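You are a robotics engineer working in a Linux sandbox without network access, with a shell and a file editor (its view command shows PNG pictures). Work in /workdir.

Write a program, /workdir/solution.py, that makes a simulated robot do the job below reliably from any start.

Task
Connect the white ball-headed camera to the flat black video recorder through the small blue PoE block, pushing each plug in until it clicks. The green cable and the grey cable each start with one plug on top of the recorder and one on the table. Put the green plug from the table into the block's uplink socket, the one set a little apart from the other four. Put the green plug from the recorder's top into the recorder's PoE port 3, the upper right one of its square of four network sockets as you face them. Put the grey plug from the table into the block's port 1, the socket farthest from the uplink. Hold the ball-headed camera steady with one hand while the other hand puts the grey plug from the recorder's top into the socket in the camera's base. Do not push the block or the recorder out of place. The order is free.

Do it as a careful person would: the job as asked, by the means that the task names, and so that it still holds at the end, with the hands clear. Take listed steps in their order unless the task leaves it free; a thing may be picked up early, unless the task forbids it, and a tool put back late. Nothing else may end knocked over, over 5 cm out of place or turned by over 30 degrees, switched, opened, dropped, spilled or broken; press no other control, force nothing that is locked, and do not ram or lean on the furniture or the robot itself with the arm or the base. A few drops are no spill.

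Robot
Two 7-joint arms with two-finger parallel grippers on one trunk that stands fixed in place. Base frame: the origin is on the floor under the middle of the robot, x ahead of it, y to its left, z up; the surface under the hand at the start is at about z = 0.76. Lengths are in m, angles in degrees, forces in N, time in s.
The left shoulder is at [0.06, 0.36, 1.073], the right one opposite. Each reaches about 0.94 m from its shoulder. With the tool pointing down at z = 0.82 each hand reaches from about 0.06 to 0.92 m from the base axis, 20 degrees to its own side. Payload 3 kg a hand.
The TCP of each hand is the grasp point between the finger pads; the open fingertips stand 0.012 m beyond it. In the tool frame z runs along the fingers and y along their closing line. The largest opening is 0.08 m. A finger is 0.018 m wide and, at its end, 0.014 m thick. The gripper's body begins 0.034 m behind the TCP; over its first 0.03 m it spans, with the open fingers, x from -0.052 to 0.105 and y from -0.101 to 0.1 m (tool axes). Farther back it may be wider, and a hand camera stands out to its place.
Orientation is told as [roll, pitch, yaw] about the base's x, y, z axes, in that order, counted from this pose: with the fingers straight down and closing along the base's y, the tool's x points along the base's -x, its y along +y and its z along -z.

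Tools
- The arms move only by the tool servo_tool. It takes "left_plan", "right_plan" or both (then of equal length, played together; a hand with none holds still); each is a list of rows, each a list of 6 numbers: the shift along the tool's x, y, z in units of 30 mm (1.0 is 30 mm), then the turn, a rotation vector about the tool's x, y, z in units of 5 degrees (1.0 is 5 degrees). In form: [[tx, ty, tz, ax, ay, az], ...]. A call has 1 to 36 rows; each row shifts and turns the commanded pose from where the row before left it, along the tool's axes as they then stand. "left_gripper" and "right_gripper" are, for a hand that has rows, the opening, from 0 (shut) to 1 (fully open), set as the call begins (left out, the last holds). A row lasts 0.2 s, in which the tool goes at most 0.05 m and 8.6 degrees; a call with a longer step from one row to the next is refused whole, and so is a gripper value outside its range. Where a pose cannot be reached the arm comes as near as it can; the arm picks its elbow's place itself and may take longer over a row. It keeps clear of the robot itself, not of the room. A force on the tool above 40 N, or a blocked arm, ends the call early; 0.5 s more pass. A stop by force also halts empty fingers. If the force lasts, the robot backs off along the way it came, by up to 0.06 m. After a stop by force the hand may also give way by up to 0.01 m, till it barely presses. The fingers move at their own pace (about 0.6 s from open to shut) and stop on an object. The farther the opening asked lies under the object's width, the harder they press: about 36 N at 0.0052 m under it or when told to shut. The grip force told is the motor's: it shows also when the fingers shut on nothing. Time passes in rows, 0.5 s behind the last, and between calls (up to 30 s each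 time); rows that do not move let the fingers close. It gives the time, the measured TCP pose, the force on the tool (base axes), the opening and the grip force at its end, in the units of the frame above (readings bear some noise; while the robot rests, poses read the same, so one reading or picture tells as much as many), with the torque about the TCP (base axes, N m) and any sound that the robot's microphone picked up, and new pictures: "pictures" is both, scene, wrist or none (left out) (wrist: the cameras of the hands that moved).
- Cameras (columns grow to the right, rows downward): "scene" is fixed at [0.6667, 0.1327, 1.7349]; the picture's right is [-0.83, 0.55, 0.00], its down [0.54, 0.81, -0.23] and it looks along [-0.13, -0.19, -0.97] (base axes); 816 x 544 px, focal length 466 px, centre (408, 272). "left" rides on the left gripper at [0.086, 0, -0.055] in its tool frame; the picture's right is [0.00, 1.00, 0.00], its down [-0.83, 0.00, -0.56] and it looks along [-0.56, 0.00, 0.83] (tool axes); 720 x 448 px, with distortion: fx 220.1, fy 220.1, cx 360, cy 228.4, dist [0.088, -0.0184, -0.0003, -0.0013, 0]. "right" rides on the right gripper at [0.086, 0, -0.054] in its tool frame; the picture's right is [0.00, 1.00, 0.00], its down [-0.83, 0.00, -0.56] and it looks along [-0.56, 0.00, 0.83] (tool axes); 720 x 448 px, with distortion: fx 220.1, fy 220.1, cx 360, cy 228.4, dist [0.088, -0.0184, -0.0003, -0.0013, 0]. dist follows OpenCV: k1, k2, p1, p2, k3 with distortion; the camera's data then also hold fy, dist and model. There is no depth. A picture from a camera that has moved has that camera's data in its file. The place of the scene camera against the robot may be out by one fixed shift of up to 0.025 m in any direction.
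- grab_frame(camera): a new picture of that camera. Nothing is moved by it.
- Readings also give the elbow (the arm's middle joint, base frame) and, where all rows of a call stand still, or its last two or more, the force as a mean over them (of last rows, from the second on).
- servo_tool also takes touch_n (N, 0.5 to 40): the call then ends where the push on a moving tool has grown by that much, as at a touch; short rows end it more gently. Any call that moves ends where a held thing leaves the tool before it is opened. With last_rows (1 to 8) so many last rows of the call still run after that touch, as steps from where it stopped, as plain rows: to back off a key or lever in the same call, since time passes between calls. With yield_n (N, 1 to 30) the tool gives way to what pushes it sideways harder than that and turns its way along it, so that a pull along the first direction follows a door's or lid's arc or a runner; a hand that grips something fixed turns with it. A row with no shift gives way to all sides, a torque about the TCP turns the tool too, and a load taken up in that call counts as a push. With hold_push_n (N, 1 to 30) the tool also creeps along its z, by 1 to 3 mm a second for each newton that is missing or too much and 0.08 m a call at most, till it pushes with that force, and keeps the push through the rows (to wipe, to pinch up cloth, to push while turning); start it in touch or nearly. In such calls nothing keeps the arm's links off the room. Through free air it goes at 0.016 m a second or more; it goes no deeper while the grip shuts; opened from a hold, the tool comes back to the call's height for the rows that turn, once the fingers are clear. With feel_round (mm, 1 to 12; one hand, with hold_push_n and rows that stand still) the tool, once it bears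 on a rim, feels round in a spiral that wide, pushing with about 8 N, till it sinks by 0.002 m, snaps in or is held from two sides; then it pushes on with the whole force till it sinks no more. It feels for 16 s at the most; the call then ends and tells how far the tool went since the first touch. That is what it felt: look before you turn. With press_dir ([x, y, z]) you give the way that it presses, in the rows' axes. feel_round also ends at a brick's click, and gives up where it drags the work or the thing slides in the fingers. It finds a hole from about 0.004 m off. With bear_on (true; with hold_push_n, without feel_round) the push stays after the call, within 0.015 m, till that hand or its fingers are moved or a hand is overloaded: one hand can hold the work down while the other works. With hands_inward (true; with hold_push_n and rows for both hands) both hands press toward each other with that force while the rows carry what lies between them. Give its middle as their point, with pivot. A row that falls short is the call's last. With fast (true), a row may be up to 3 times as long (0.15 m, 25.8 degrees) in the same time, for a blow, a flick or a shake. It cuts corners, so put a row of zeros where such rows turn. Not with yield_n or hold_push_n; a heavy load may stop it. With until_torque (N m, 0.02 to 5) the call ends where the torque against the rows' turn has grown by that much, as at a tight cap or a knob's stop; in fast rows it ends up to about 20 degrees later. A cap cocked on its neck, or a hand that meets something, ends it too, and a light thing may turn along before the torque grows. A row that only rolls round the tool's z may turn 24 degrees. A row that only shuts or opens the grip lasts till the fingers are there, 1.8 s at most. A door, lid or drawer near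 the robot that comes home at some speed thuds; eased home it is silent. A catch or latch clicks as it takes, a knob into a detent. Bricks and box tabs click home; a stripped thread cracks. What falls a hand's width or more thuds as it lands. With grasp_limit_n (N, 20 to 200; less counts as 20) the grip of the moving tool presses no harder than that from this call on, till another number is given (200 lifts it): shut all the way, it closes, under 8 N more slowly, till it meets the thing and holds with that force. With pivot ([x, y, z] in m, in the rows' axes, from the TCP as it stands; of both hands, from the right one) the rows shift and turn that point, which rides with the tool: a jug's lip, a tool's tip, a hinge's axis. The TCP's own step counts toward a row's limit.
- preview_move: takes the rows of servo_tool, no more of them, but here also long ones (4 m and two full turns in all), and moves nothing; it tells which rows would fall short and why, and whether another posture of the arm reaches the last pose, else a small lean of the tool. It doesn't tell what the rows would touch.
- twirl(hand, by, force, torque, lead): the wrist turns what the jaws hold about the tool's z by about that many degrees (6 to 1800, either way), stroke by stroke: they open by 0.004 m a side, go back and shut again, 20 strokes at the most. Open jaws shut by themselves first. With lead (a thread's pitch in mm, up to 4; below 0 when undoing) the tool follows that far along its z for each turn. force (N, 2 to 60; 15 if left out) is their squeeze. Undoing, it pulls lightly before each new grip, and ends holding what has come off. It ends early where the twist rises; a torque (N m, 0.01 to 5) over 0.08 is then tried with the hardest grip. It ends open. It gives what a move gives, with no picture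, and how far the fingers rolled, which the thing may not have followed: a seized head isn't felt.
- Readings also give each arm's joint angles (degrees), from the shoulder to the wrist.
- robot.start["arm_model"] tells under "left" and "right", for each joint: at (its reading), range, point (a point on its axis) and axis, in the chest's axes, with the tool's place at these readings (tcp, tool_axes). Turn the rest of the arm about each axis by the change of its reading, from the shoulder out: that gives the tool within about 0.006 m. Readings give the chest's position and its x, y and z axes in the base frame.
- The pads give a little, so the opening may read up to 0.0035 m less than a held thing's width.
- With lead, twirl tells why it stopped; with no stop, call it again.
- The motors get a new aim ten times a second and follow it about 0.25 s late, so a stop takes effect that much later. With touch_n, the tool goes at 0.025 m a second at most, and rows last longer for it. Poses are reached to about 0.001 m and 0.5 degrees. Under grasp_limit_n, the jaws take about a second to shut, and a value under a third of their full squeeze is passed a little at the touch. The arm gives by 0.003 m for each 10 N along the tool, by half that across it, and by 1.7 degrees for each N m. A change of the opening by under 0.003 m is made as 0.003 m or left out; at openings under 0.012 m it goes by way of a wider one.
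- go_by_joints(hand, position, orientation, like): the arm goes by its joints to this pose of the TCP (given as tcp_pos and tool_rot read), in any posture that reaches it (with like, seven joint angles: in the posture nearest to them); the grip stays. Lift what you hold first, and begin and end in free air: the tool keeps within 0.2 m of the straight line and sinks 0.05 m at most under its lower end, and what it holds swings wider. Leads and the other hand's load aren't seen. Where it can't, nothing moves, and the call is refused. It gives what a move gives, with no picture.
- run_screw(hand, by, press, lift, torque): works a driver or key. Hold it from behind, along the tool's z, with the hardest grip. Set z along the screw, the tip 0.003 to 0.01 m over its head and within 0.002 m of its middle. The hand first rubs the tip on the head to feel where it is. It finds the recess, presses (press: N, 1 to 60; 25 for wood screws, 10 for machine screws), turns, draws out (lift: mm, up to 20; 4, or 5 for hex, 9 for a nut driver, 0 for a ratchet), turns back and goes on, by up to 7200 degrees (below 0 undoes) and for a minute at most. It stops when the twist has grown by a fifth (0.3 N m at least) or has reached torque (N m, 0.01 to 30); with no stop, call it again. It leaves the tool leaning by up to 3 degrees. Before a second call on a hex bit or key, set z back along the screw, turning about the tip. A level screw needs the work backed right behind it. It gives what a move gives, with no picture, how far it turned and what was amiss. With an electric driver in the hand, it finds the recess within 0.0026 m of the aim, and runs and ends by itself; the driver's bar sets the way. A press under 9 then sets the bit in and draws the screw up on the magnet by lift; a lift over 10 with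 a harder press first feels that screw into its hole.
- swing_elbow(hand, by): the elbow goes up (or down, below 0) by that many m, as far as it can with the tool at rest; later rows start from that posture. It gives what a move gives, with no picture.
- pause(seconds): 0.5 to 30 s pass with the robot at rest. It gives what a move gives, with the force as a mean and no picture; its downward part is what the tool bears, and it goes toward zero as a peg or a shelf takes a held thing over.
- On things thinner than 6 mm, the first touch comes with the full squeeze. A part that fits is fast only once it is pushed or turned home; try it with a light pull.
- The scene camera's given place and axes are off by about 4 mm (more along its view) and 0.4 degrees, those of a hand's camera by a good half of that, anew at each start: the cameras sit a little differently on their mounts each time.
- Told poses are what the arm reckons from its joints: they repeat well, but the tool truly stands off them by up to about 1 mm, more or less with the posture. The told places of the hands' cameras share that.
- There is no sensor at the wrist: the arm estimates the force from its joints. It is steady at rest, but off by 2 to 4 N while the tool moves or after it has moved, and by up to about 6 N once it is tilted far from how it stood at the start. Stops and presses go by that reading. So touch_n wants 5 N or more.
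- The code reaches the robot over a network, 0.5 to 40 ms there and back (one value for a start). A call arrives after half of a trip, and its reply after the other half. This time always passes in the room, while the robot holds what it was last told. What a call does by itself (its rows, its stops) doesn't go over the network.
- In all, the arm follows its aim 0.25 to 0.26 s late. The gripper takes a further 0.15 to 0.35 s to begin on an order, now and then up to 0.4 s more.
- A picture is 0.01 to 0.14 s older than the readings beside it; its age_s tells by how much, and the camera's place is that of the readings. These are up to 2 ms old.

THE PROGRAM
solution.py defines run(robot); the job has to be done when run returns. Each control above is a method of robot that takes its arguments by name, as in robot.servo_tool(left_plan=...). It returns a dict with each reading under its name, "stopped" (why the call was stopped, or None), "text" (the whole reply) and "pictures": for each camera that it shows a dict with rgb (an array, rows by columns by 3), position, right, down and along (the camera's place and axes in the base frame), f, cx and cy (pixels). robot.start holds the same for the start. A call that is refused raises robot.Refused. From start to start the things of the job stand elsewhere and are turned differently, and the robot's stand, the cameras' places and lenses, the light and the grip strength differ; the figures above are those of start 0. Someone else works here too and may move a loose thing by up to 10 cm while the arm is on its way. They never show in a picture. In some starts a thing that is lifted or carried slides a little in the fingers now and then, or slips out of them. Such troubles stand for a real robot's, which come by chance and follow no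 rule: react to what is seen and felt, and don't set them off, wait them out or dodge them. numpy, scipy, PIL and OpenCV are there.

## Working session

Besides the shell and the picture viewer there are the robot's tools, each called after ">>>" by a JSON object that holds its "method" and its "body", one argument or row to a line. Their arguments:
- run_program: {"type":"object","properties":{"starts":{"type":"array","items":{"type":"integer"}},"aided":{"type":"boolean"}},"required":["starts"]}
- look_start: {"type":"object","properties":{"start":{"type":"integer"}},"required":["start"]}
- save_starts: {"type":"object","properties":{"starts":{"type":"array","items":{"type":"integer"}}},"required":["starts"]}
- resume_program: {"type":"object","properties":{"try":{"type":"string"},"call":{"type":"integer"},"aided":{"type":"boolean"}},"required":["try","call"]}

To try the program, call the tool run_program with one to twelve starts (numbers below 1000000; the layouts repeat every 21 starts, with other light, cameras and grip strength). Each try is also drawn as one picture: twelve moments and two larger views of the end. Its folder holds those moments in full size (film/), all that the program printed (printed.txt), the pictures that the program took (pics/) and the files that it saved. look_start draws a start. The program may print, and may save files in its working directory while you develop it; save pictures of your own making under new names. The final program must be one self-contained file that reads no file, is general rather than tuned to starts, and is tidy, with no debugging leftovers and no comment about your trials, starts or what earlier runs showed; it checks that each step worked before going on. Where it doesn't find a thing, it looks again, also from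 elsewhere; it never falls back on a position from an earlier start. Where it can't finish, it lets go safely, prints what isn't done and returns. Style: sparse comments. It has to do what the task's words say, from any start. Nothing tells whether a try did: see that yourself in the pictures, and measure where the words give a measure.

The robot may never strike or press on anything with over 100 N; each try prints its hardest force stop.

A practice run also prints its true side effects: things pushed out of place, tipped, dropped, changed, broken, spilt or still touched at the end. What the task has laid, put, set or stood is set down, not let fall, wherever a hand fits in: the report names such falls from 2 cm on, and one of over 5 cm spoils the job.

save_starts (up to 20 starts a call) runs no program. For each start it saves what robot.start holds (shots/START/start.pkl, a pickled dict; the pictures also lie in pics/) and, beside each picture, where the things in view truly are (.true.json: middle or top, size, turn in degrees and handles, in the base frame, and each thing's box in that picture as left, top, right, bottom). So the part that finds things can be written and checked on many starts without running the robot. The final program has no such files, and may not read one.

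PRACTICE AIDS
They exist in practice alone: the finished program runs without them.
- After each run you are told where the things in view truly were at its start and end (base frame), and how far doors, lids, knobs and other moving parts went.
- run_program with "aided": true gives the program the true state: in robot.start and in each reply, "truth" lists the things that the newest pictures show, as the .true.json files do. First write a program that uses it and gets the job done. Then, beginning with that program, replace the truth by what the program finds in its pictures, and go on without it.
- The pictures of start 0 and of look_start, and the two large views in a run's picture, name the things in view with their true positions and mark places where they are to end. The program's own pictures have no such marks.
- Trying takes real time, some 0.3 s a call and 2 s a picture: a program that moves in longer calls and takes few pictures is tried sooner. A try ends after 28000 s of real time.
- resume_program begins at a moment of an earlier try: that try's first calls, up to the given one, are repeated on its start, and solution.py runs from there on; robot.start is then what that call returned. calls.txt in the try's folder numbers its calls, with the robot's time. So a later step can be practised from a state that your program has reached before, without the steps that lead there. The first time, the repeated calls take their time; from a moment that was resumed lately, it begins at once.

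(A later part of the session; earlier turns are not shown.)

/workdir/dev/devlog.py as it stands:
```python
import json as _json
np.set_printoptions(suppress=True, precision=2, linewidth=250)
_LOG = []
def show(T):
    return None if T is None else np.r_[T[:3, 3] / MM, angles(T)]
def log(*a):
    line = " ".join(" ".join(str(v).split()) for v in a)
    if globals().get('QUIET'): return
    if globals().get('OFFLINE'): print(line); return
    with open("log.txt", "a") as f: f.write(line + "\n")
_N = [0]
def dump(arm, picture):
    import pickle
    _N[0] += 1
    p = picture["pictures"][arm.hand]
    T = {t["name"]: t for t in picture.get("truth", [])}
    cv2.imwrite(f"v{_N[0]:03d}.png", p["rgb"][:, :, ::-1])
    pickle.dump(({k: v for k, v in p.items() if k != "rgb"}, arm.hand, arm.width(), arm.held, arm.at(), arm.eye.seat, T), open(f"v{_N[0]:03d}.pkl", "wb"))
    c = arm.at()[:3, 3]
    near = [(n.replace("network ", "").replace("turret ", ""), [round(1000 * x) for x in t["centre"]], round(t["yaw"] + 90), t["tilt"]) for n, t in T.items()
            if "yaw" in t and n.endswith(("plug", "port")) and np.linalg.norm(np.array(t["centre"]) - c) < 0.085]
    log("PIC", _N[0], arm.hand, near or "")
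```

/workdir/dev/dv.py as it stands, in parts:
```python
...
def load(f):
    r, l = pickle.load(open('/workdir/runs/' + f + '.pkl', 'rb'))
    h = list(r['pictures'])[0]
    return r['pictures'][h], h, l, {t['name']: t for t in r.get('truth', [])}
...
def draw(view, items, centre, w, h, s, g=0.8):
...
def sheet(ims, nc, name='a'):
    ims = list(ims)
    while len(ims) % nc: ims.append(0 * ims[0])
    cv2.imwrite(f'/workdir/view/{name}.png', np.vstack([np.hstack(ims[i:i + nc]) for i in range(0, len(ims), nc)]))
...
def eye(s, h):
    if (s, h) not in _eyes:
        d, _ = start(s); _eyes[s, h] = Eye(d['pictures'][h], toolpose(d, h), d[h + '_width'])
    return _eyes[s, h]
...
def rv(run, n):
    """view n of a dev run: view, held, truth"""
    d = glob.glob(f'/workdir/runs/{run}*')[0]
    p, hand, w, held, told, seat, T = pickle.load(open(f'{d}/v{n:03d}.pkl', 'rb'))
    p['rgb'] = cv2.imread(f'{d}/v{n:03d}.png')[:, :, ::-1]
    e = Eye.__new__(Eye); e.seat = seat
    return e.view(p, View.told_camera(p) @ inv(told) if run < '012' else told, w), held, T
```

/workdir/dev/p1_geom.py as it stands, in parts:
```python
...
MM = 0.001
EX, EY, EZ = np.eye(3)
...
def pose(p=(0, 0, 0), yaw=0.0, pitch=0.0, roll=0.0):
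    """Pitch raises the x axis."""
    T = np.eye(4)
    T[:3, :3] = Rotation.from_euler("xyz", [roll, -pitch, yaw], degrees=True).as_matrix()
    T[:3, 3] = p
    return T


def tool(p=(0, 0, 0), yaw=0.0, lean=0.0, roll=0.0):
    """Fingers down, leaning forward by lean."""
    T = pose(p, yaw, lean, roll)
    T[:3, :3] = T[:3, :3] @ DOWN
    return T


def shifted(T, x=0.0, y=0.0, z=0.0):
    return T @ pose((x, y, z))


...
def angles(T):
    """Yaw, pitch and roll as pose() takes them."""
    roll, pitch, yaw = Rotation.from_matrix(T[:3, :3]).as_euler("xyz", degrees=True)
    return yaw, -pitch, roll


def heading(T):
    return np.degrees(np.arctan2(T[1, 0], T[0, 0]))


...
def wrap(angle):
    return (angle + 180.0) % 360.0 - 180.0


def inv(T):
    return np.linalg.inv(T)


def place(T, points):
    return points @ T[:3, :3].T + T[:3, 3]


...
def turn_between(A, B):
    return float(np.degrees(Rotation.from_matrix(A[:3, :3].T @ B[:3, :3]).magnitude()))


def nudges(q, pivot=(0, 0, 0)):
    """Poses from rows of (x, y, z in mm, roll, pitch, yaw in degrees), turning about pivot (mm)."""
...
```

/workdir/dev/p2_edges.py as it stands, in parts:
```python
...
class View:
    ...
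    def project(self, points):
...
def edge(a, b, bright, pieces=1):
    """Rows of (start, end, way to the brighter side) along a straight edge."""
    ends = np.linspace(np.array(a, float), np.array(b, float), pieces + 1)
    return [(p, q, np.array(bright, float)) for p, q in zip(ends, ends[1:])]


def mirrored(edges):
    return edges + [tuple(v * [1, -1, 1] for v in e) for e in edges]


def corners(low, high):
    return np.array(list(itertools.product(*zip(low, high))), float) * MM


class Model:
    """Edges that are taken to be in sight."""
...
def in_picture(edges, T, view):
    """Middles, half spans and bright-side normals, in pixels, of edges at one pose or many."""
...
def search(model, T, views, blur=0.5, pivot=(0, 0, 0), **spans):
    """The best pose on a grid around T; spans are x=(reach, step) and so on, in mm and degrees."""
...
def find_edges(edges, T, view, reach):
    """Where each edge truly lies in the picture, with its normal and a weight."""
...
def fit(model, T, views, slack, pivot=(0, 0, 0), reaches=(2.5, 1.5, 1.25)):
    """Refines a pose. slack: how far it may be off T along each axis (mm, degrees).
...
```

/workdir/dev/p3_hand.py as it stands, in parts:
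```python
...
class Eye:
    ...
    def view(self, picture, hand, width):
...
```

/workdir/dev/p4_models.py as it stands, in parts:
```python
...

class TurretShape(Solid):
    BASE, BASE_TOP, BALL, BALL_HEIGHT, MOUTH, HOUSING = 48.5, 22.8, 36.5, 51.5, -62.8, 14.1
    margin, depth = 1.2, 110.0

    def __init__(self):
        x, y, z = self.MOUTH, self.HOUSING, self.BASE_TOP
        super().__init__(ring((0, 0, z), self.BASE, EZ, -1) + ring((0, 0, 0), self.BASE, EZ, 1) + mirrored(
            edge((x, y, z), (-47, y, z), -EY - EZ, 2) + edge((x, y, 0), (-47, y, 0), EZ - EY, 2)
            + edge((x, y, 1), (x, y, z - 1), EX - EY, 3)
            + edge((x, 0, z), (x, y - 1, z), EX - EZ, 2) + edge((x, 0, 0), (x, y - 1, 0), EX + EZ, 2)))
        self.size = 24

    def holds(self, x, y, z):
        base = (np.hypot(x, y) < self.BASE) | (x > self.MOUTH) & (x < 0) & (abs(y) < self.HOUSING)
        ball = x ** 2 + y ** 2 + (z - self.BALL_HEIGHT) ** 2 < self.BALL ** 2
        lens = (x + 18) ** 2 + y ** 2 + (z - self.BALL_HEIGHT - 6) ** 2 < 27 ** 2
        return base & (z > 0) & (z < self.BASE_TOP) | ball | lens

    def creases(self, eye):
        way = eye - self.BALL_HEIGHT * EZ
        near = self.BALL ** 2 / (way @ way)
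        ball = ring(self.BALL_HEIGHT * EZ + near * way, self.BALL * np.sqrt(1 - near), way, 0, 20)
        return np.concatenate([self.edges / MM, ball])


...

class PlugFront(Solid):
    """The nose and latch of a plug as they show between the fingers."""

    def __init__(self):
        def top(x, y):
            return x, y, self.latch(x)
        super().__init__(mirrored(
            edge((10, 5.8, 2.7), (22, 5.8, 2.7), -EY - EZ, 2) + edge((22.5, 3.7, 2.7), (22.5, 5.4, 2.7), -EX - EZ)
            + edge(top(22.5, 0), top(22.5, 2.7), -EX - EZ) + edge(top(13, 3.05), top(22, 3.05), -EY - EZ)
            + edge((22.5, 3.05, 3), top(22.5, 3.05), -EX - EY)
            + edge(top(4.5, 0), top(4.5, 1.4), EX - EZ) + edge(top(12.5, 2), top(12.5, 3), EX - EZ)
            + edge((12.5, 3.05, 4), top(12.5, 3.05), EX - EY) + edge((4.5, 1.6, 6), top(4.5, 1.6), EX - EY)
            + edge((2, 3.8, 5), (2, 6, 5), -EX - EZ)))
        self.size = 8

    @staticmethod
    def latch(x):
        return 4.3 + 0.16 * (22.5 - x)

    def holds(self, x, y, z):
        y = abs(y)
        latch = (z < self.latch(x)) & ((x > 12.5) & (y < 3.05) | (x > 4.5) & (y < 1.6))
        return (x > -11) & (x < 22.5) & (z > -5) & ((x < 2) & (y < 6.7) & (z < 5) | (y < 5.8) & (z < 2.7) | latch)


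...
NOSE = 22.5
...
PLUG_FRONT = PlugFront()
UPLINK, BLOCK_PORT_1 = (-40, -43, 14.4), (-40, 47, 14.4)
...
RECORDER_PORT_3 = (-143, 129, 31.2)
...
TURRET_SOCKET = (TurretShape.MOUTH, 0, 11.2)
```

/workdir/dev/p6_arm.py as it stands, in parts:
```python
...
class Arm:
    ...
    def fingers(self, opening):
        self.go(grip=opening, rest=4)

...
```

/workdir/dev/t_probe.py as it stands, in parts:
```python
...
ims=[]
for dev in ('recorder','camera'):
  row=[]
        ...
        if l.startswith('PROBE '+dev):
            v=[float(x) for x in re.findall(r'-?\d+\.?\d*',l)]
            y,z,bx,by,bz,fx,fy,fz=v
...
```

View /workdir/view/a.png

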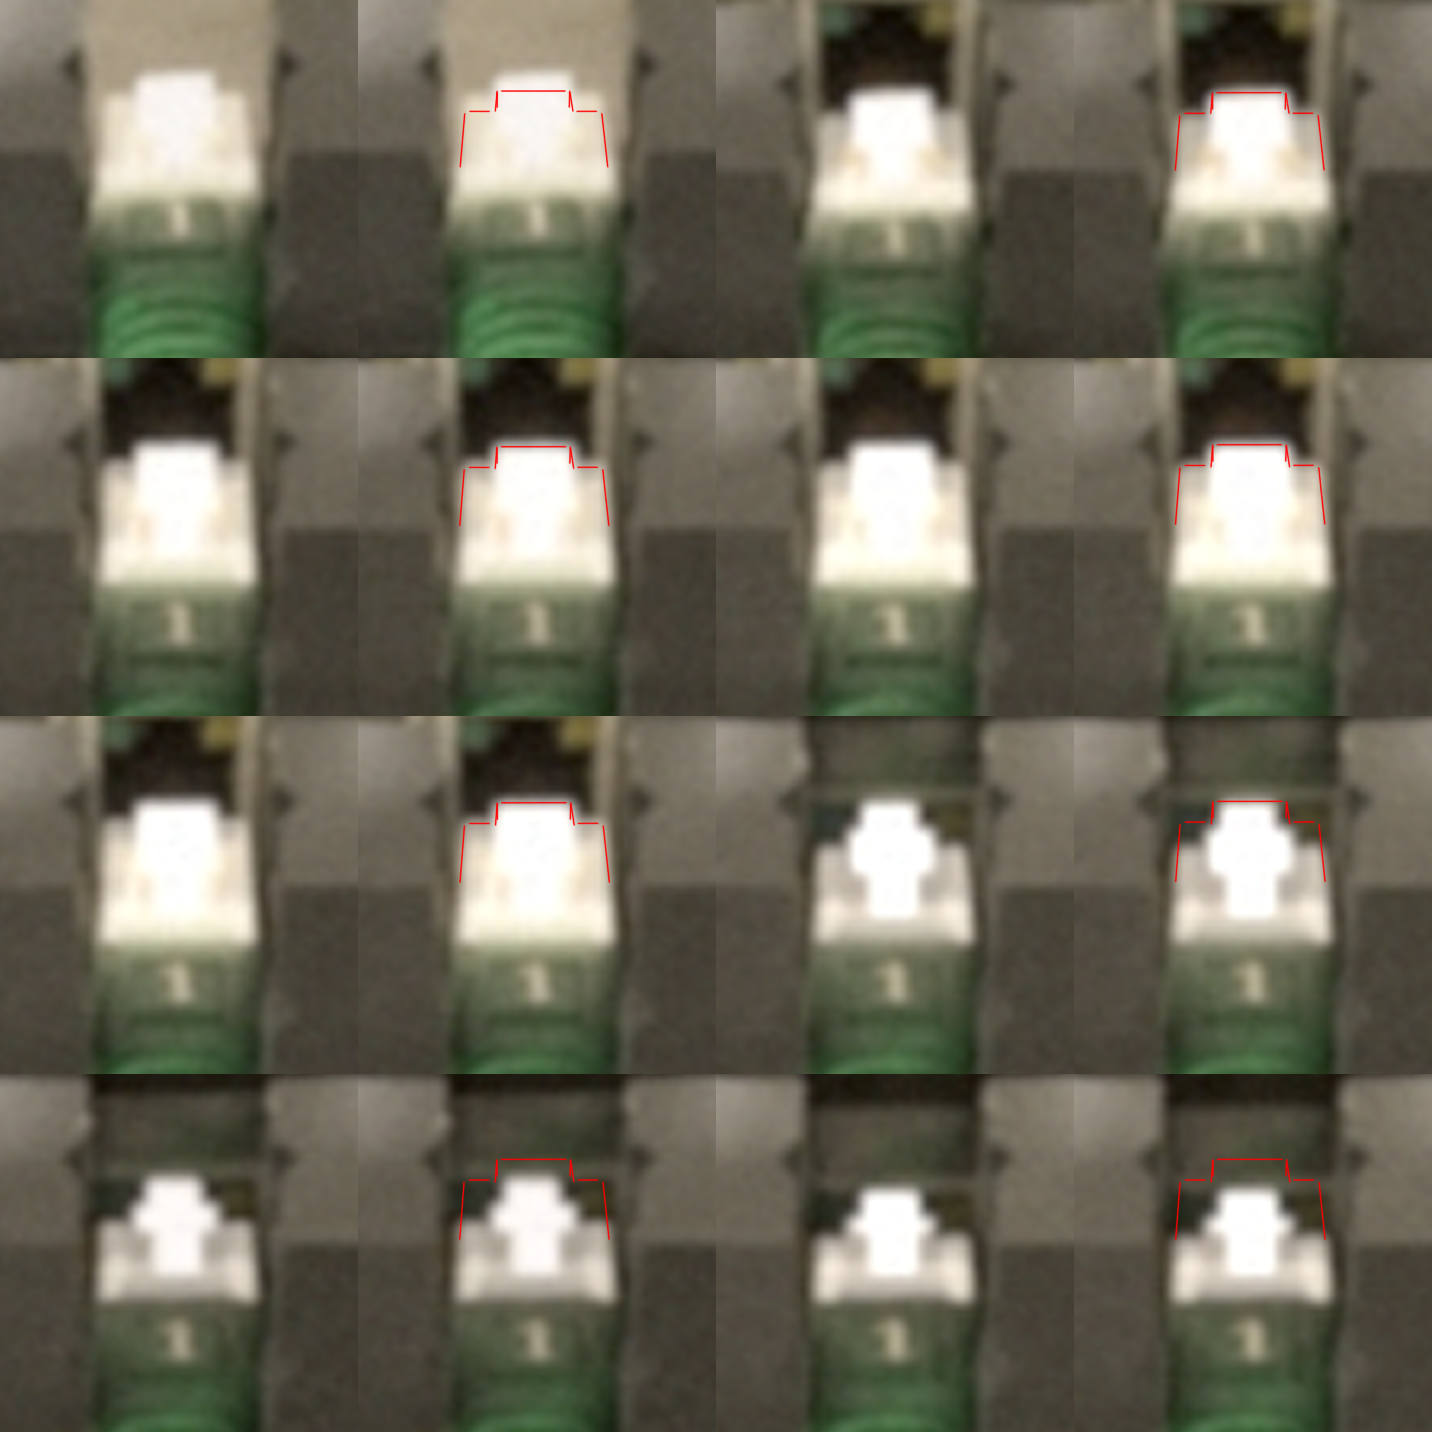

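```bash
cd /workdir; cat > dev/t_hand.py <<'EOF'
exec(open('/workdir/dev/dv.py').read())
for d in sorted(glob.glob(f'/workdir/runs/{sys.argv[1]}*')):
    print(d); last=None
    for f in sorted(glob.glob(d+'/v*.pkl')):
        p, hand, w, held, told, seat, T = pickle.load(open(f,'rb'))
        if held is None: last=None; continue
        P=told@held
        c=[(np.linalg.norm(np.array(t['centre'])-P[:3,3]),n,t) for n,t in T.items() if n.endswith('network plug')]
        if not c: continue
        dist,n,t=min(c,key=lambda x:x[0])
        if dist>0.03: continue
        G=told@inv(tool(pitch) if 0 else np.eye(4))
        rel=place(inv(P),np.array(t['centre']))/MM
        v=np.r_[rel,t['tilt']-90-angles(P)[1],wrap(t['yaw']+90-heading(P))]
        if last is None or np.abs(v-last).max()>1.6:
            print('  ',f[-7:-4],n[:-13],v.round(1),w); last=v
EOF
python3 dev/t_hand.py 013; python3 dev/t_hand.py 012
```

```text
/workdir/runs/013_start0
   004 first green [-2.2  0.8  0.9  4.1  0.4] 0.0123
   008 first green [-1.6  1.4 -1.6  7.1  0.3] 0.0122
   010 first green [-0.4  1.3 -3.2  9.3  0.4] 0.0122
   022 first green [ -2.3   1.   -7.7 -29.1   2. ] 0.0122
   030 first green [ -2.9   0.7  -8.9 -31.1   0.6] 0.0122
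   035 second green [ 0.3 -0.6  0.5  1.4 -1. ] 0.0123
   036 second green [-0.3 -0.   0.4 -0.9 -0.8] 0.0123
   053 second grey [ 1.2 -0.   0.4 -0.8 -0.6] 0.0123
   071 first grey [ 0.8  1.   1.5 -4.1 -0.4] 0.0125
   073 first grey [ 0.   0.6  1.7 -2.9 -0.3] 0.0123
   075 first grey [ 0.4  0.4  1.2 -5.1 -0.2] 0.0123
   076 first grey [ 0.3  0.7  0.7 -9.  -0.2] 0.0123
   078 first grey [ 0.6  0.7  0.3 -1.9  0.4] 0.0123
/workdir/runs/013_start14
   004 first green [-1.4  0.9  1.5  4.   0. ] 0.0125
   005 first green [-2.2  0.  -0.1  1.8  0.3] 0.0125
   019 first green [-1.2  0.   0.5 -0.  -0.2] 0.0125
   022 second green [-1.7 -0.6 -0.4  0.1 -0.6] 0.0125
   031 second grey [ 0.2 -0.4 -0.6 -1.1  0.1] 0.0125
   049 first grey [ 1.9  0.5  0.2 -0.8  0.5] 0.0122
   051 first grey [ 2.3 -0.3  0.   0.1  0.9] 0.0122
/workdir/runs/013_start17
   004 first green [-2.5 -0.2  1.   4.   0. ] 0.0125
   005 first green [-3.2 -0.1 -0.9  2.9  0.1] 0.0125
   019 first green [-2.1 -0.3 -0.5  0.3  0.1] 0.0125
   022 second green [ 0.2 -0.3  0.4  1.1  0.3] 0.0125
   035 second grey [ 0.5 -0.4  0.8 -1.   0.2] 0.0125
   045 second grey [ 1.4  0.3 -0.1 -3.   0.4] 0.0125
   053 first grey [-0.2  0.5  0.7 -1.1  0.4] 0.0125
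   055 first grey [-0.2 -0.2  0.  -1.9  0. ] 0.0125
/workdir/runs/013_start9
   004 first green [-3.2  0.   0.6  3.1  0.5] 0.0125
   005 first green [-3.4 -0.5  0.9  4.9  0.2] 0.0125
   020 first green [-3.4 -0.3  0.6  2.5 -0.4] 0.0125
   023 second green [ 0.1 -0.3 -1.4  0.9 -0.3] 0.0122
   041 second grey [ 2.1  0.3 -0.8 -0.9 -0.1] 0.0122
   059 first grey [-0.2 -0.6 -0.4 -0.8  0.6] 0.0125
   061 first grey [ 0.4 -0.6  0.2 -0.8  0.1] 0.0125
/workdir/runs/012_start0
/workdir/runs/012_start14
/workdir/runs/012_start17
/workdir/runs/012_start8
```

```bash
cd /workdir; cat > dev/t_a.py <<'EOF'
exec(open('/workdir/dev/dv.py').read())
ims=[]
B=Model(edge((2,-6,5),(2,6,5),EX)+edge((-11,-6,5),(-11,6,5),EX)+edge((4.5,-1.6,7.2),(4.5,1.6,7.2),EX)+edge((12.5,-3,5.9),(12.5,3,5.9),EX))
for run,ns in (('013_start14',(22,25,31,34,49,52)),('013_start17',(22,25,35,38,53,56)),('013_start9',(23,26,41,44,59,62)),('013_start0',(35,38,53,56,71,74))):
  for n in ns:
    v,held,T=rv(run,n)
    P=v.hand@held
    c=v.project(place(P,np.array([-0.002,0,0.003])))
    ims.append(draw(v,[(PLUG_FRONT,P,(0,0,255)),(B,P,(255,0,0))] if n in ns[::2] else [],c,44,60,6,g=1.3))
sheet(ims,6)
EOF
python3 dev/t_a.py
```

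```text
(no output)
```

View /workdir/view/a.png

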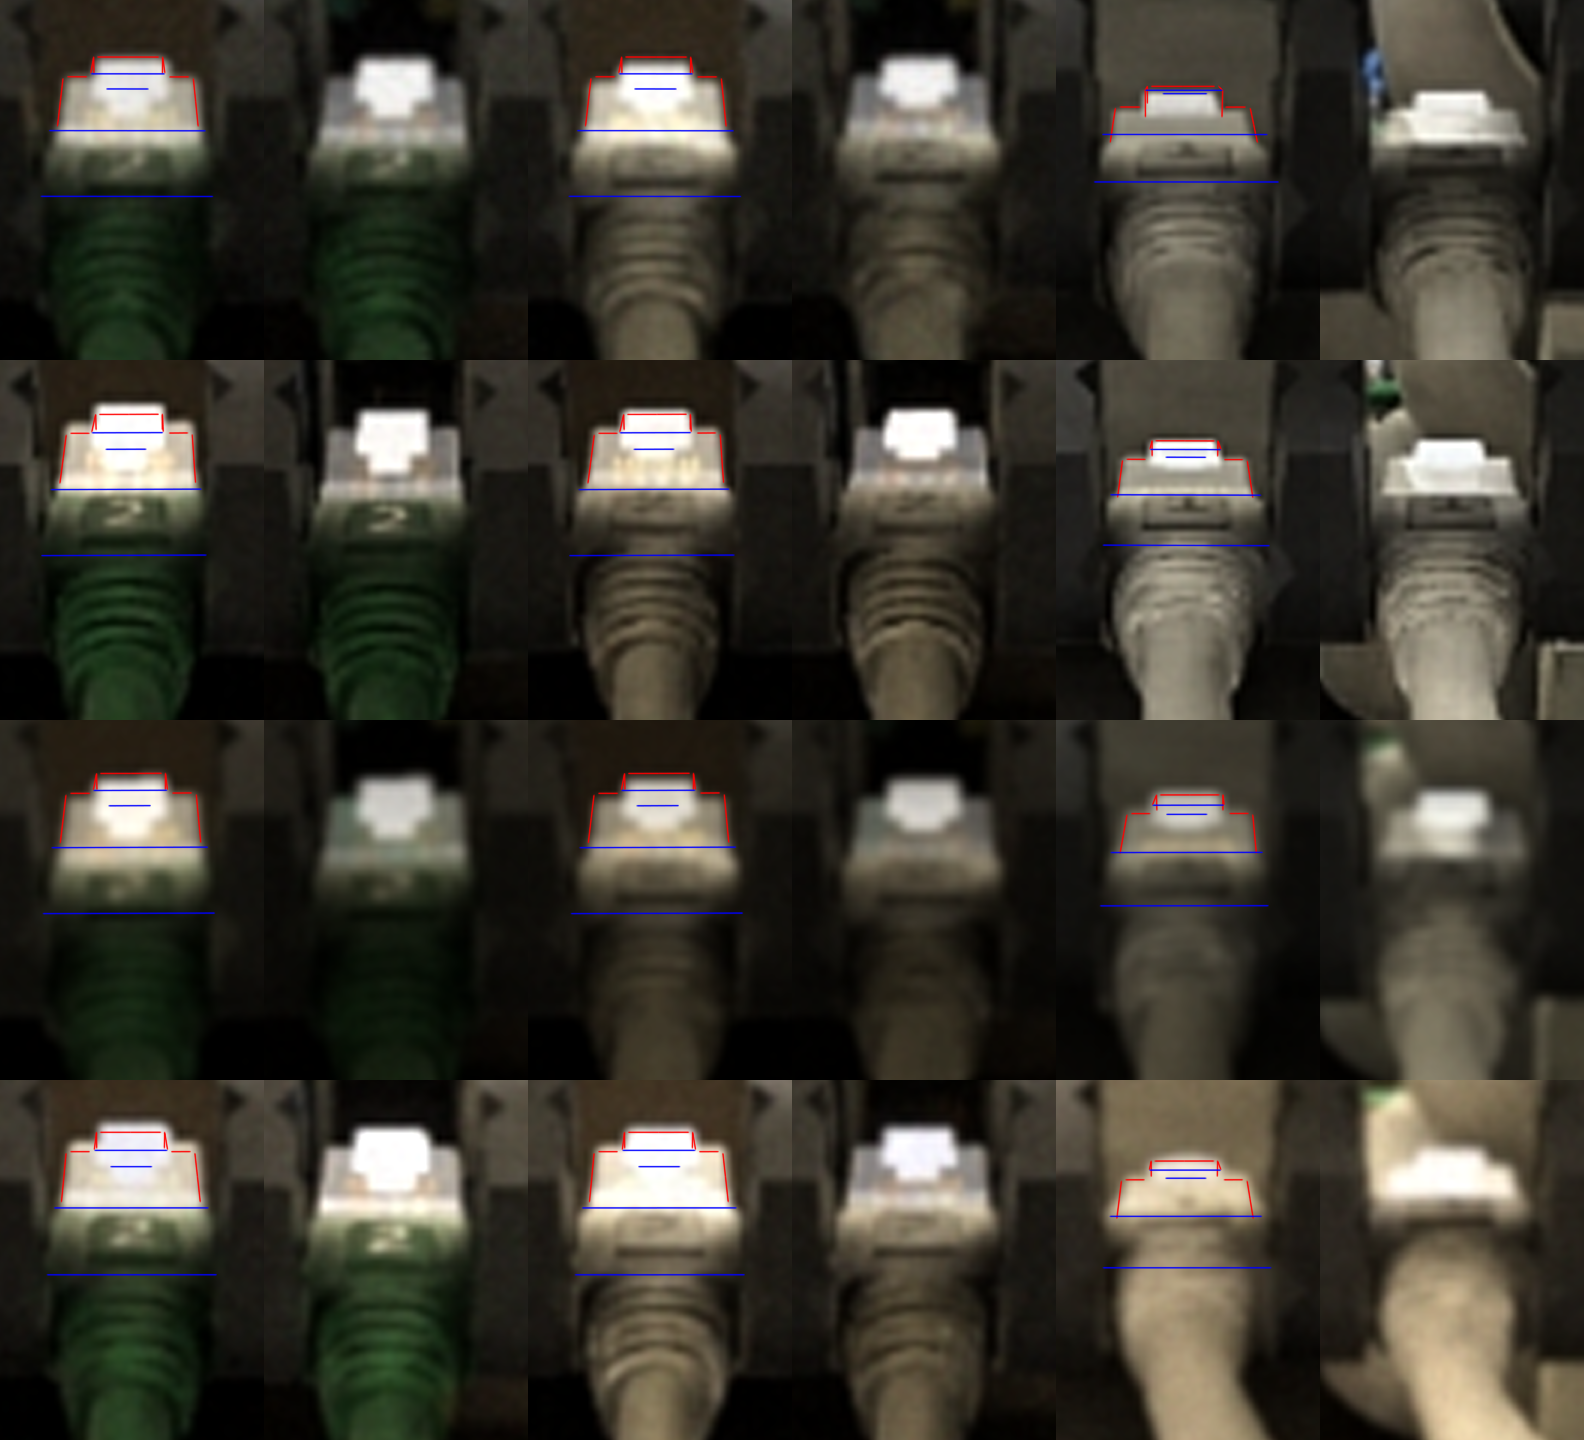

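```bash
cd /workdir; cat > dev/t_a.py <<'EOF'
exec(open('/workdir/dev/dv.py').read())
ims=[]
for run in ('013_start14','013_start17','013_start9','013_start0'):
  L=open(f'/workdir/runs/{run}/log.txt').read().splitlines()
  seen=set(); n=None
  for l in L:
    if l.startswith('PIC'): n=int(l.split()[1])
    if l.startswith('connect'): key=l
    if l.startswith('track') and l.endswith(' 3') and key not in seen:
        seen.add(key)
        a=[float(x) for x in re.findall(r'-?\d+\.?\d*',l[l.index('['):])]
        S=pose(np.array(a[:3])*MM,*a[3:6])
        dev,where=(Recorder,RECORDER_PORT_3) if 'recorder' in l else (Turret,TURRET_SOCKET) if 'camera' in l else (Block,UPLINK if 'uplink' in key else BLOCK_PORT_1)
        v,held,T=rv(run,n); D=S@pose(-np.array(where)*MM)
        c=v.project(place(S,np.array([0,0,0.001])))
        ims.append(draw(v,[(dev.face,D,(0,0,255)),(PLUG_FRONT,v.hand@held,(0,255,0))],c,56,50,7,g=0.7))
sheet(ims,4)
EOF
python3 dev/t_a.py
```

```text
(no output)
```

View /workdir/view/a.png

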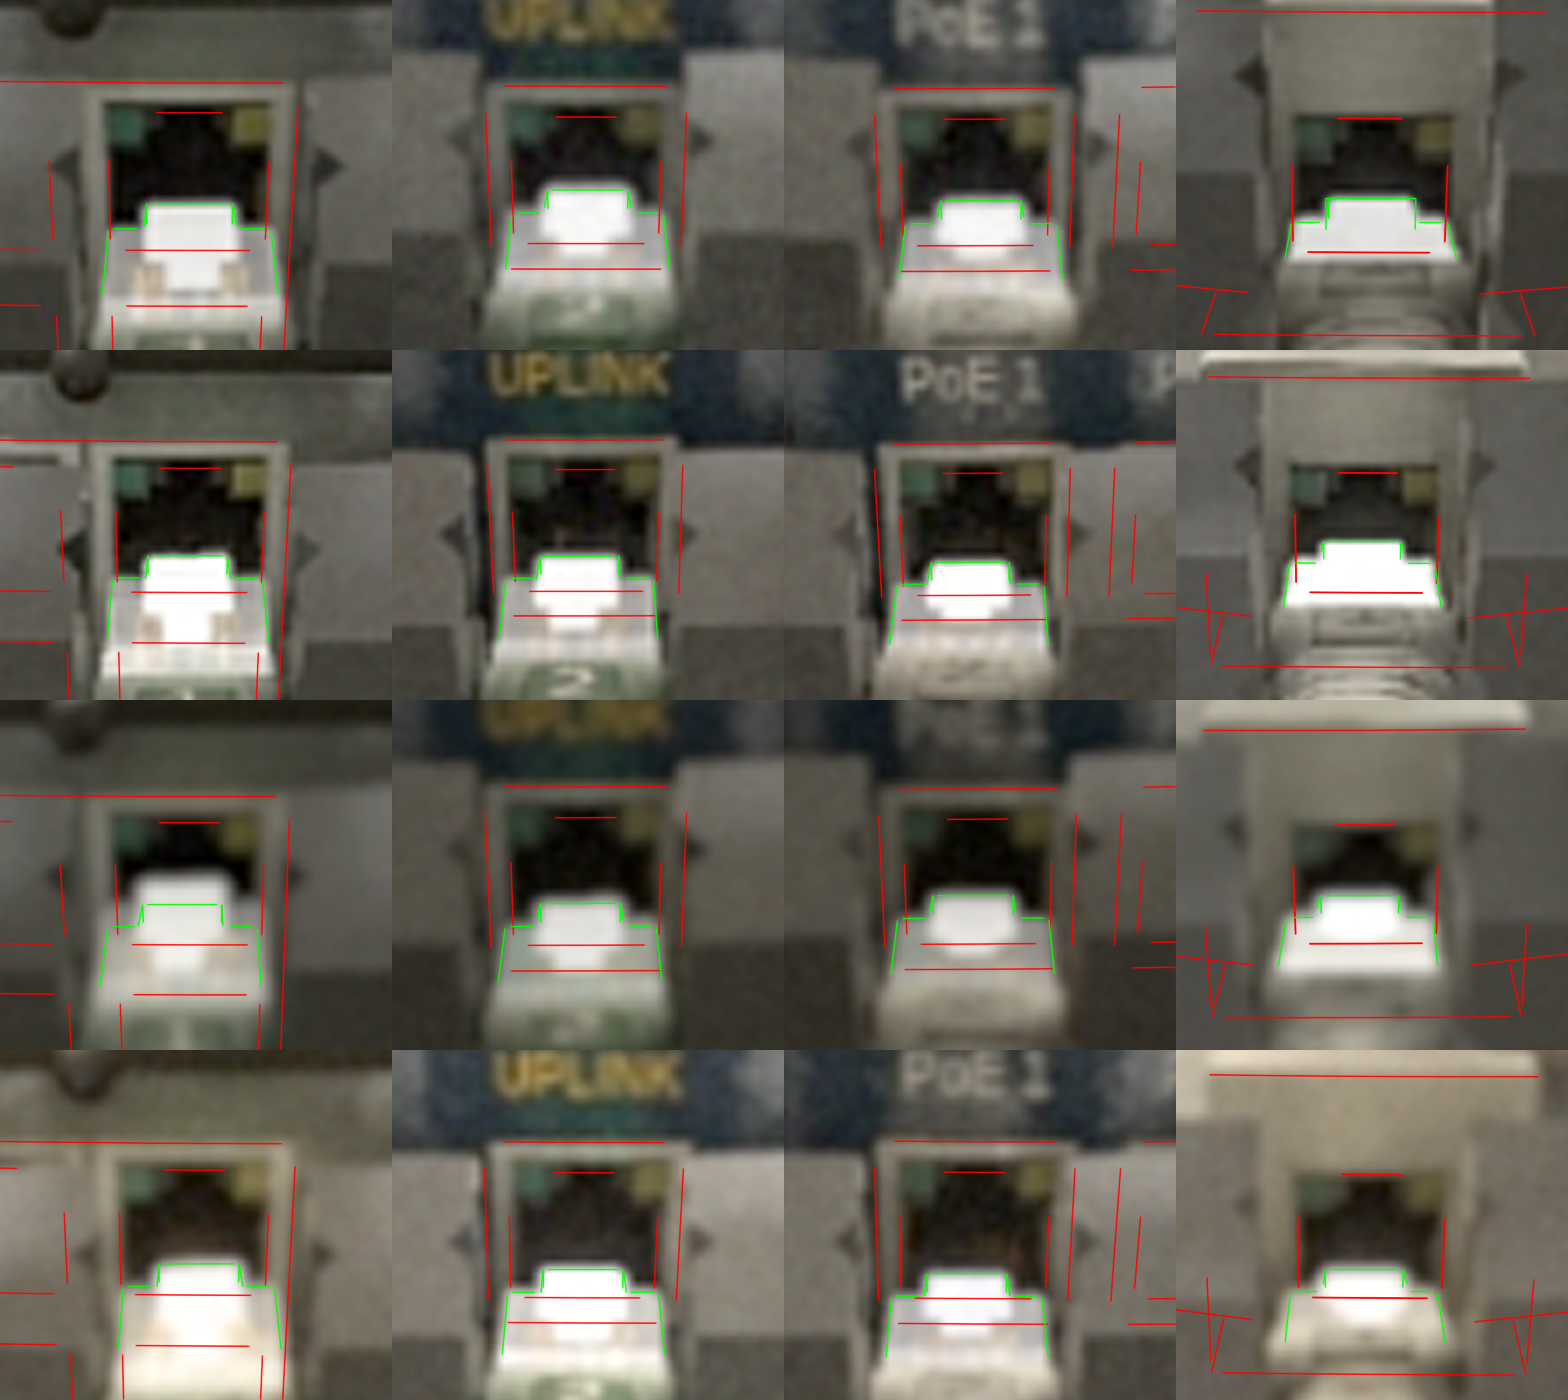

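```bash
cd /workdir; python3 - <<'EOF'
s=open('dev/p4_models.py').read()
old=s[s.index("class PlugFront"):s.index("    @staticmethod\n    def latch")]
new='''class PlugFront(Solid):
    """The nose, the latch and the boot's front edge, as they show between the fingers."""

    def __init__(self):
        def top(x, y):
            return x, y, self.latch(x)
        super().__init__(mirrored(
            edge((10, 5.8, 2.7), (22, 5.8, 2.7), -EY - EZ) + edge((22.5, 3.7, 2.7), (22.5, 5.4, 2.7), -EX - EZ)
            + edge(top(22.5, 0), top(22.5, 2.7), -EX - EZ) * 2 + edge(top(13, 3.05), top(22, 3.05), -EY - EZ)
            + edge((22.5, 3.05, 3), top(22.5, 3.05), -EX - EY)
            + edge(top(4.5, 0), top(4.5, 1.4), EX - EZ) * 2 + edge(top(12.5, 2), top(12.5, 3), EX - EZ)
            + edge((12.5, 3.05, 4), top(12.5, 3.05), EX - EY) + edge((4.5, 1.6, 6), top(4.5, 1.6), EX - EY)))
        self.marks = np.array(edge((2, -5.5, BOOT), (2, 5.5, BOOT), EX + EZ, 3)) * MM
        self.size = 10

    def seen(self, T, view):
        return np.concatenate([super().seen(T, view), self.marks])

'''
s=s.replace(old,new).replace("class TurretShape","BOOT = 4.6\n\n\nclass TurretShape",1)
open('dev/p4_models.py','w').write(s)
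EOF
cat > dev/t_a.py <<'EOF'
exec(open('/workdir/dev/dv.py').read())
GP=(-4,0,0)
def measure(view,before):
    guesses=[search(PLUG_FRONT, before @ nudges((0,0,0,0,pitch,0),GP)[0],[view],0.6,GP,y=(0.5,0.5),z=(4,0.5),pitch=(3,1)) for pitch in range(-30,31,6)]
    def cost(T): return 0.003*turn_between(T,before)+0.012*np.linalg.norm(place(T,np.array(GP)*MM)-place(before,np.array(GP)*MM))/MM
    guess,score=max(guesses,key=lambda g:g[1]-cost(g[0]))
    T,share=fit(PLUG_FRONT,guess,[view],(0.01,0.4,0.5,0,2,0.3),GP,(1.5,1.25))
    return T,score,share
R=[]
for d in sorted(glob.glob('/workdir/runs/013*')):
    run=d.split('/')[-1]; last=None;k=0
    for f in sorted(glob.glob(d+'/v*.pkl')):
        n=int(f[-7:-4]); v,held,T=rv(run,n)
        if held is None: last=None; continue
        if last is None: first=held; k=0
        last=held; k+=1
        if k not in (1,2,4,7,13): continue
        P=v.hand@first
        c=[(np.linalg.norm(np.array(t['centre'])-P[:3,3]),nm,t) for nm,t in T.items() if nm.endswith('network plug')]
        dist,nm,t=min(c,key=lambda x:x[0])
        if dist>0.03: continue
        rel=place(inv(P),np.array(t['centre']))/MM
        P=shifted(P,rel[0]*MM)
        t0=time.time();F,sc,sh=measure(v,P)
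        e=np.r_[place(inv(F),np.array(t['centre']))/MM,t['tilt']-90-angles(F)[1]]
        R.append(e)
        print(run[4:],n,nm[:-13],'true z,pitch',round(rel[2],1),round(t['tilt']-90-angles(P)[1]),'err',e[1:].round(1),round(sc,2),round(sh,2))
print(np.median(R,0),time.time()-t0)
EOF
python3 dev/t_a.py
```

```text
start0 4 first green true z,pitch 0.9 4 err [ 0.7  1.1 -2. ] 0.72 1.0
start0 5 first green true z,pitch 0.9 4 err [ 0.5  1.  -2.4] 0.75 1.0
start0 7 first green true z,pitch 0.4 5 err [ 1.1  0.4 -1. ] 0.81 1.0
start0 10 first green true z,pitch -2.0 11 err [ 1.3 -0.4  0.6] 0.8 1.0
start0 16 first green true z,pitch -1.7 11 err [0.7 0.3 0.2] 0.79 1.0
start0 35 second green true z,pitch 0.5 1 err [-0.3  0.6 -0.6] 0.8 1.0
start0 36 second green true z,pitch 0.6 0 err [ 0.1  0.5 -1.4] 0.79 1.0
start0 38 second green true z,pitch 0.9 0 err [ 0.2  0.7 -1.5] 0.82 1.0
start0 41 second green true z,pitch 0.0 1 err [ 0.4 -0.  -1. ] 0.71 0.91
start0 47 second green true z,pitch 0.4 1 err [-1.   0.2 -0.4] 0.84 1.0
start0 53 second grey true z,pitch 0.4 -1 err [ 0.1  0.8 -1.8] 0.78 1.0
start0 54 second grey true z,pitch -0.1 0 err [-0.2  0.3 -2.9] 0.61 0.55
start0 56 second grey true z,pitch 0.2 0 err [-0.3  0.6 -1.1] 0.81 1.0
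start0 59 second grey true z,pitch 0.6 -1 err [-0.9  0.9 -1.6] 0.8 1.0
start0 65 second grey true z,pitch 0.2 -1 err [-0.1  0.4 -1.7] 0.82 1.0
start0 71 first grey true z,pitch 1.5 -4 err [ 0.9  1.3 -3.7] 0.73 1.0
start0 73 first grey true z,pitch 1.7 -3 err [ 0.6 -0.  -0.5] 0.75 0.83
start0 74 first grey true z,pitch 1.5 -3 err [ 0.8 -0.1 -0.3] 0.72 0.83
start0 76 first grey true z,pitch 0.9 -7 err [ 0.5 -0.2 -3.8] 0.66 0.41
start0 79 first grey true z,pitch 1.4 -7 err [ 0.8  0.4 -1.8] 0.73 0.61
start0 85 first grey true z,pitch 0.7 -8 err [ 0.3 -0.6 -2.7] 0.8 0.76
start14 4 first green true z,pitch 1.5 4 err [ 0.8  1.7 -1.3] 0.8 1.0
start14 5 first green true z,pitch 0.5 4 err [ 0.   0.4 -1.2] 0.81 1.0
start14 7 first green true z,pitch 1.4 4 err [ 0.1  1.5 -1.1] 0.86 1.0
start14 10 first green true z,pitch 0.9 4 err [ 0.2  0.9 -0.7] 0.85 1.0
start14 16 first green true z,pitch 1.0 4 err [ 0.1  0.9 -1.2] 0.85 1.0
start14 22 second green true z,pitch -0.4 0 err [-0.2 -0.2 -1.3] 0.81 1.0
start14 23 second green true z,pitch -0.6 1 err [-0.1 -0.4 -0.8] 0.78 1.0
start14 25 second green true z,pitch -0.4 1 err [-0.3 -0.3 -0.7] 0.81 1.0
start14 28 second green true z,pitch -0.3 0 err [-1.7 -0.5  3.6] 0.72 0.64
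start14 31 second grey true z,pitch -0.6 -1 err [-0.4  0.2 -1.7] 0.8 1.0
start14 32 second grey true z,pitch -0.5 -1 err [-1.   0.5 -0.9] 0.71 1.0
start14 34 second grey true z,pitch -0.8 -1 err [-0.6  0.2 -1.9] 0.79 1.0
start14 37 second grey true z,pitch -0.5 -1 err [-0.8  0.3 -1.5] 0.79 1.0
start14 43 second grey true z,pitch -0.7 -1 err [-1.1 -0.  -1.5] 0.8 1.0
start14 49 first grey true z,pitch 0.2 -1 err [ 0.1  0.8 -0.3] 0.76 0.85
start14 51 first grey true z,pitch 0.0 0 err [-0.3  0.3  0.6] 0.79 0.82
start14 52 first grey true z,pitch -0.4 0 err [ 0.   0.1 -0.2] 0.79 0.85
start14 54 first grey true z,pitch 0.2 1 err [ 0.5  0.8 -0.2] 0.79 0.82
start14 57 first grey true z,pitch 0.4 1 err [0.5 0.6 1.1] 0.79 0.82
start14 63 first grey true z,pitch -0.3 0 err [ 0.6 -0.1  0.9] 0.84 0.82
start17 4 first green true z,pitch 1.0 4 err [-0.1  0.6 -0.9] 0.82 1.0
start17 5 first green true z,pitch 0.2 4 err [-0.2 -0.6 -0.6] 0.82 1.0
start17 7 first green true z,pitch 1.1 4 err [0.5 0.2 0. ] 0.86 1.0
start17 10 first green true z,pitch 0.2 4 err [-0.2 -0.7  0.2] 0.87 1.0
start17 16 first green true z,pitch 0.3 4 err [-0.4 -0.6  0.2] 0.87 1.0
start17 22 second green true z,pitch 0.4 1 err [-0.2  0.5 -1.1] 0.84 1.0
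start17 23 second green true z,pitch 0.4 1 err [ 0.   0.5 -0.5] 0.81 1.0
start17 25 second green true z,pitch 0.8 1 err [-0.2  0.7 -0.4] 0.85 1.0
start17 28 second green true z,pitch -0.0 2 err [-0.3 -0.3 -0.3] 0.81 1.0
start17 35 second grey true z,pitch 0.8 -1 err [-0.4  0.7 -1.3] 0.83 1.0
start17 36 second grey true z,pitch 0.7 -1 err [-1.   0.8 -2. ] 0.63 0.64
start17 38 second grey true z,pitch 1.0 -1 err [-0.5  1.1 -2. ] 0.83 1.0
start17 41 second grey true z,pitch 0.4 -1 err [-0.4  0.5 -1.4] 0.83 1.0
start17 47 second grey true z,pitch 0.8 -1 err [ 0.4  1.  -1.5] 0.84 1.0
start17 53 first grey true z,pitch 0.7 -1 err [ 0.4  0.4 -0.4] 0.81 1.0
start17 55 first grey true z,pitch 0.0 -2 err [-0.1 -0.5 -0.7] 0.81 1.0
start17 56 first grey true z,pitch 0.2 -2 err [-0.  -0.3 -0.7] 0.81 1.0
start17 58 first grey true z,pitch 0.1 -2 err [-0.5 -0.4 -0.7] 0.81 1.0
start17 61 first grey true z,pitch 0.2 -1 err [-0.1 -0.4 -0.2] 0.81 1.0
start17 67 first grey true z,pitch 0.3 -2 err [-0.2 -0.3 -0.2] 0.82 0.75
start9 4 first green true z,pitch 0.6 3 err [-0.  -0.1 -1.2] 0.76 1.0
start9 5 first green true z,pitch 0.9 4 err [-0.5  0.1 -0.2] 0.76 1.0
start9 7 first green true z,pitch 0.6 3 err [ 0.2 -0.2 -1.2] 0.82 1.0
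start9 10 first green true z,pitch -0.0 3 err [ 0.6 -0.9 -1.1] 0.81 1.0
start9 16 first green true z,pitch 0.6 3 err [ 0.2 -0.4 -1.2] 0.81 1.0
start9 23 second green true z,pitch -1.4 1 err [-0.3 -0.1 -1.3] 0.8 1.0
start9 24 second green true z,pitch -1.4 1 err [ 0.1 -0.1 -1. ] 0.76 1.0
start9 26 second green true z,pitch -1.1 1 err [ 0.3  0.4 -1. ] 0.8 1.0
start9 29 second green true z,pitch -1.5 2 err [ 0.   0.1 -0.8] 0.74 1.0
start9 35 second green true z,pitch -1.5 1 err [-0.1 -0.6 -0.8] 0.8 1.0
start9 41 second grey true z,pitch -0.8 -1 err [ 0.4  0.5 -1.5] 0.79 1.0
start9 42 second grey true z,pitch -1.5 -1 err [ 0.3 -0.  -1. ] 0.71 1.0
start9 44 second grey true z,pitch -0.8 -1 err [ 0.5  0.9 -2. ] 0.77 1.0
start9 47 second grey true z,pitch -1.4 -1 err [ 0.3  0.  -1.5] 0.79 1.0
start9 53 second grey true z,pitch -1.2 0 err [ 0.1  0.2 -0.8] 0.78 1.0
start9 59 first grey true z,pitch -0.4 -1 err [-0.9 -0.4 -1.6] 0.75 1.0
start9 61 first grey true z,pitch 0.2 -1 err [-0.5  0.4 -1.1] 0.77 1.0
start9 62 first grey true z,pitch -0.4 -1 err [-0.7 -0.5 -0.8] 0.76 1.0
start9 64 first grey true z,pitch -0.4 -1 err [-0.6 -0.4 -0.8] 0.78 1.0
start9 67 first grey true z,pitch -0.4 -1 err [-0.5 -0.5 -0.7] 0.78 1.0
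start9 73 first grey true z,pitch -0.5 0 err [-1.1 -0.4 -0.4] 0.8 0.9
[ 0.01 -0.03  0.24 -1.01] 0.07088589668273926
```

```bash
cd /workdir; python3 - <<'EOF'
s=open('dev/p4_models.py').read()
s=s.replace("BOOT = 4.6\n\n\n","").replace("edge((2, -5.5, BOOT), (2, 5.5, BOOT), EX + EZ, 3)","edge((2, -5.5, 5), (2, 5.5, 5), EX + EZ, 3)")
open('dev/p4_models.py','w').write(s)
EOF
cat > dev/t_a.py <<'EOF'
exec(open('/workdir/dev/dv.py').read())
def cover(view,held):
    for lo,hi in (((-30,-6.5,-5),(4,6.5,5.5)),((0,-6.3,-4),(NOSE,6.3,3.3)),((4,-3.6,0),(NOSE,3.6,5)),((4,-2.2,0),(6,2.2,7.8))): view.cover(place(view.hand@held,corners(lo,hi)))
E=edge((0,6.2,-1),(0,6.2,1.8),EY)+edge((0,-6.2,-1),(0,-6.2,1.8),-EY)+edge((0,-2.3,4.7),(0,2.3,4.7),EZ)+edge((0,3.8,2),(0,5.6,2),EZ)+edge((0,-3.8,2),(0,-5.6,2),EZ)+edge((0,3.1,2.6),(0,3.1,4.2),EY)+edge((0,-3.1,2.6),(0,-3.1,4.2),-EY)+edge((0,-6,6.85),(0,6,6.85),-EZ)+edge((0,6.2,2.6),(0,6.2,4.3),EY)+edge((0,-6.2,2.6),(0,-6.2,4.3),-EY)
E=np.array(E)*MM
out={}
for d in sorted(glob.glob('/workdir/runs/013*')):
  run=d.split('/')[-1]
  for l in open(d+'/log.txt'):
    if l.startswith('PIC'): n=int(l.split()[1])
    if l.startswith('connect'): key=l
    if l.startswith('track') and l.strip().endswith(' 3'):
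        a=[float(x) for x in re.findall(r'-?\d+\.?\d*',l[l.index('['):])]
        S=pose(np.array(a[:3])*MM,*a[3:6])
        v,held,T=rv(run,n); cover(v,held)
        tg,nr,w,fr=find_edges(E,S,v,2.0)
        mid=in_picture(E,S,v)[0]
        scale=np.abs(((in_picture(E+E[:,2:3]*np.array([1,1,0])[:,None],S,v)[0]-mid)*nr).sum(1))
        off=((tg-mid)*nr).sum(1)/scale
        out.setdefault((l.split()[1],run[4:]),[]).append(np.r_[off,w])
for k,v in sorted(out.items()): print(k,len(v),np.median(v,0)[:10].round(2),np.median(v,0)[10:].round(1))
EOF
python3 dev/t_a.py
```

```text
('PoE', 'start0') 8 [ 0.09  0.11  0.91  0.63  0.96  0.34  0.12 -0.09  0.15  0.29] [0.8 0.  1.  0.4 0.4 0.4 0.5 1.  0.5 0. ]
('PoE', 'start14') 5 [ 0.02 -0.14  0.86  0.85  0.84  0.4   0.14 -0.12  0.24  0.16] [0.8 0.8 0.9 0.4 0.4 0.4 0.5 0.9 0.5 0.4]
('PoE', 'start17') 6 [ 0.11  0.12  0.99  0.75  0.77  0.18  0.43 -0.07  0.19  0.57] [0.8 0.  0.9 0.4 0.4 0.4 0.4 1.  0.5 0. ]
('PoE', 'start9') 8 [-0.07 -0.39  0.84  0.79  0.85  0.2   0.01 -0.22  0.11  0.01] [0.8 0.  0.9 0.4 0.4 0.4 0.4 0.9 0.5 0. ]
('camera', 'start0') 7 [ 0.2  -0.46 -0.    0.03  0.08  0.34 -0.11 -0.97  0.38 -0.1 ] [0.8 0.  1.  0.4 0.4 0.4 0.4 0.  0.5 0. ]
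('camera', 'start14') 4 [ 0.14  0.1   0.31 -0.01  0.36  0.35  0.26 -0.45  0.08  0.17] [0.  0.9 1.  0.4 0.5 0.4 0.5 0.  0.5 0.2]
('camera', 'start17') 4 [ 0.44 -0.32  0.23 -0.09  0.2   0.58  0.02 -0.98  0.54 -0.11] [0.8 0.8 1.  0.4 0.4 0.4 0.4 0.  0.5 0. ]
('camera', 'start9') 4 [-0.06 -0.9   0.   -0.09  0.2   0.03 -0.06 -0.98  0.13  0.22] [0.8 0.  1.  0.4 0.  0.3 0.4 0.  0.4 0. ]
('recorder', 'start0') 7 [-0.07 -0.26  0.74  0.58  0.7   0.26  0.01  0.02  0.17 -0.01] [0.  0.9 1.  0.5 0.5 0.5 0.5 0.9 0.5 0.5]
('recorder', 'start14') 4 [0.04 0.07 0.84 0.76 0.83 0.34 0.23 0.26 0.27 0.16] [0.5 0.9 1.  0.5 0.5 0.5 0.5 0.9 0.6 0.5]
('recorder', 'start17') 4 [0.14 0.12 0.79 0.59 0.78 0.3  0.33 0.2  0.23 0.27] [0.4 0.9 1.  0.5 0.5 0.5 0.5 0.9 0.3 0.5]
('recorder', 'start9') 4 [ 0.01 -0.34  0.7   0.7   0.83  0.1  -0.19 -0.15  0.16  0.1 ] [0.8 0.  0.9 0.4 0.4 0.4 0.4 0.8 0.5 0. ]
```

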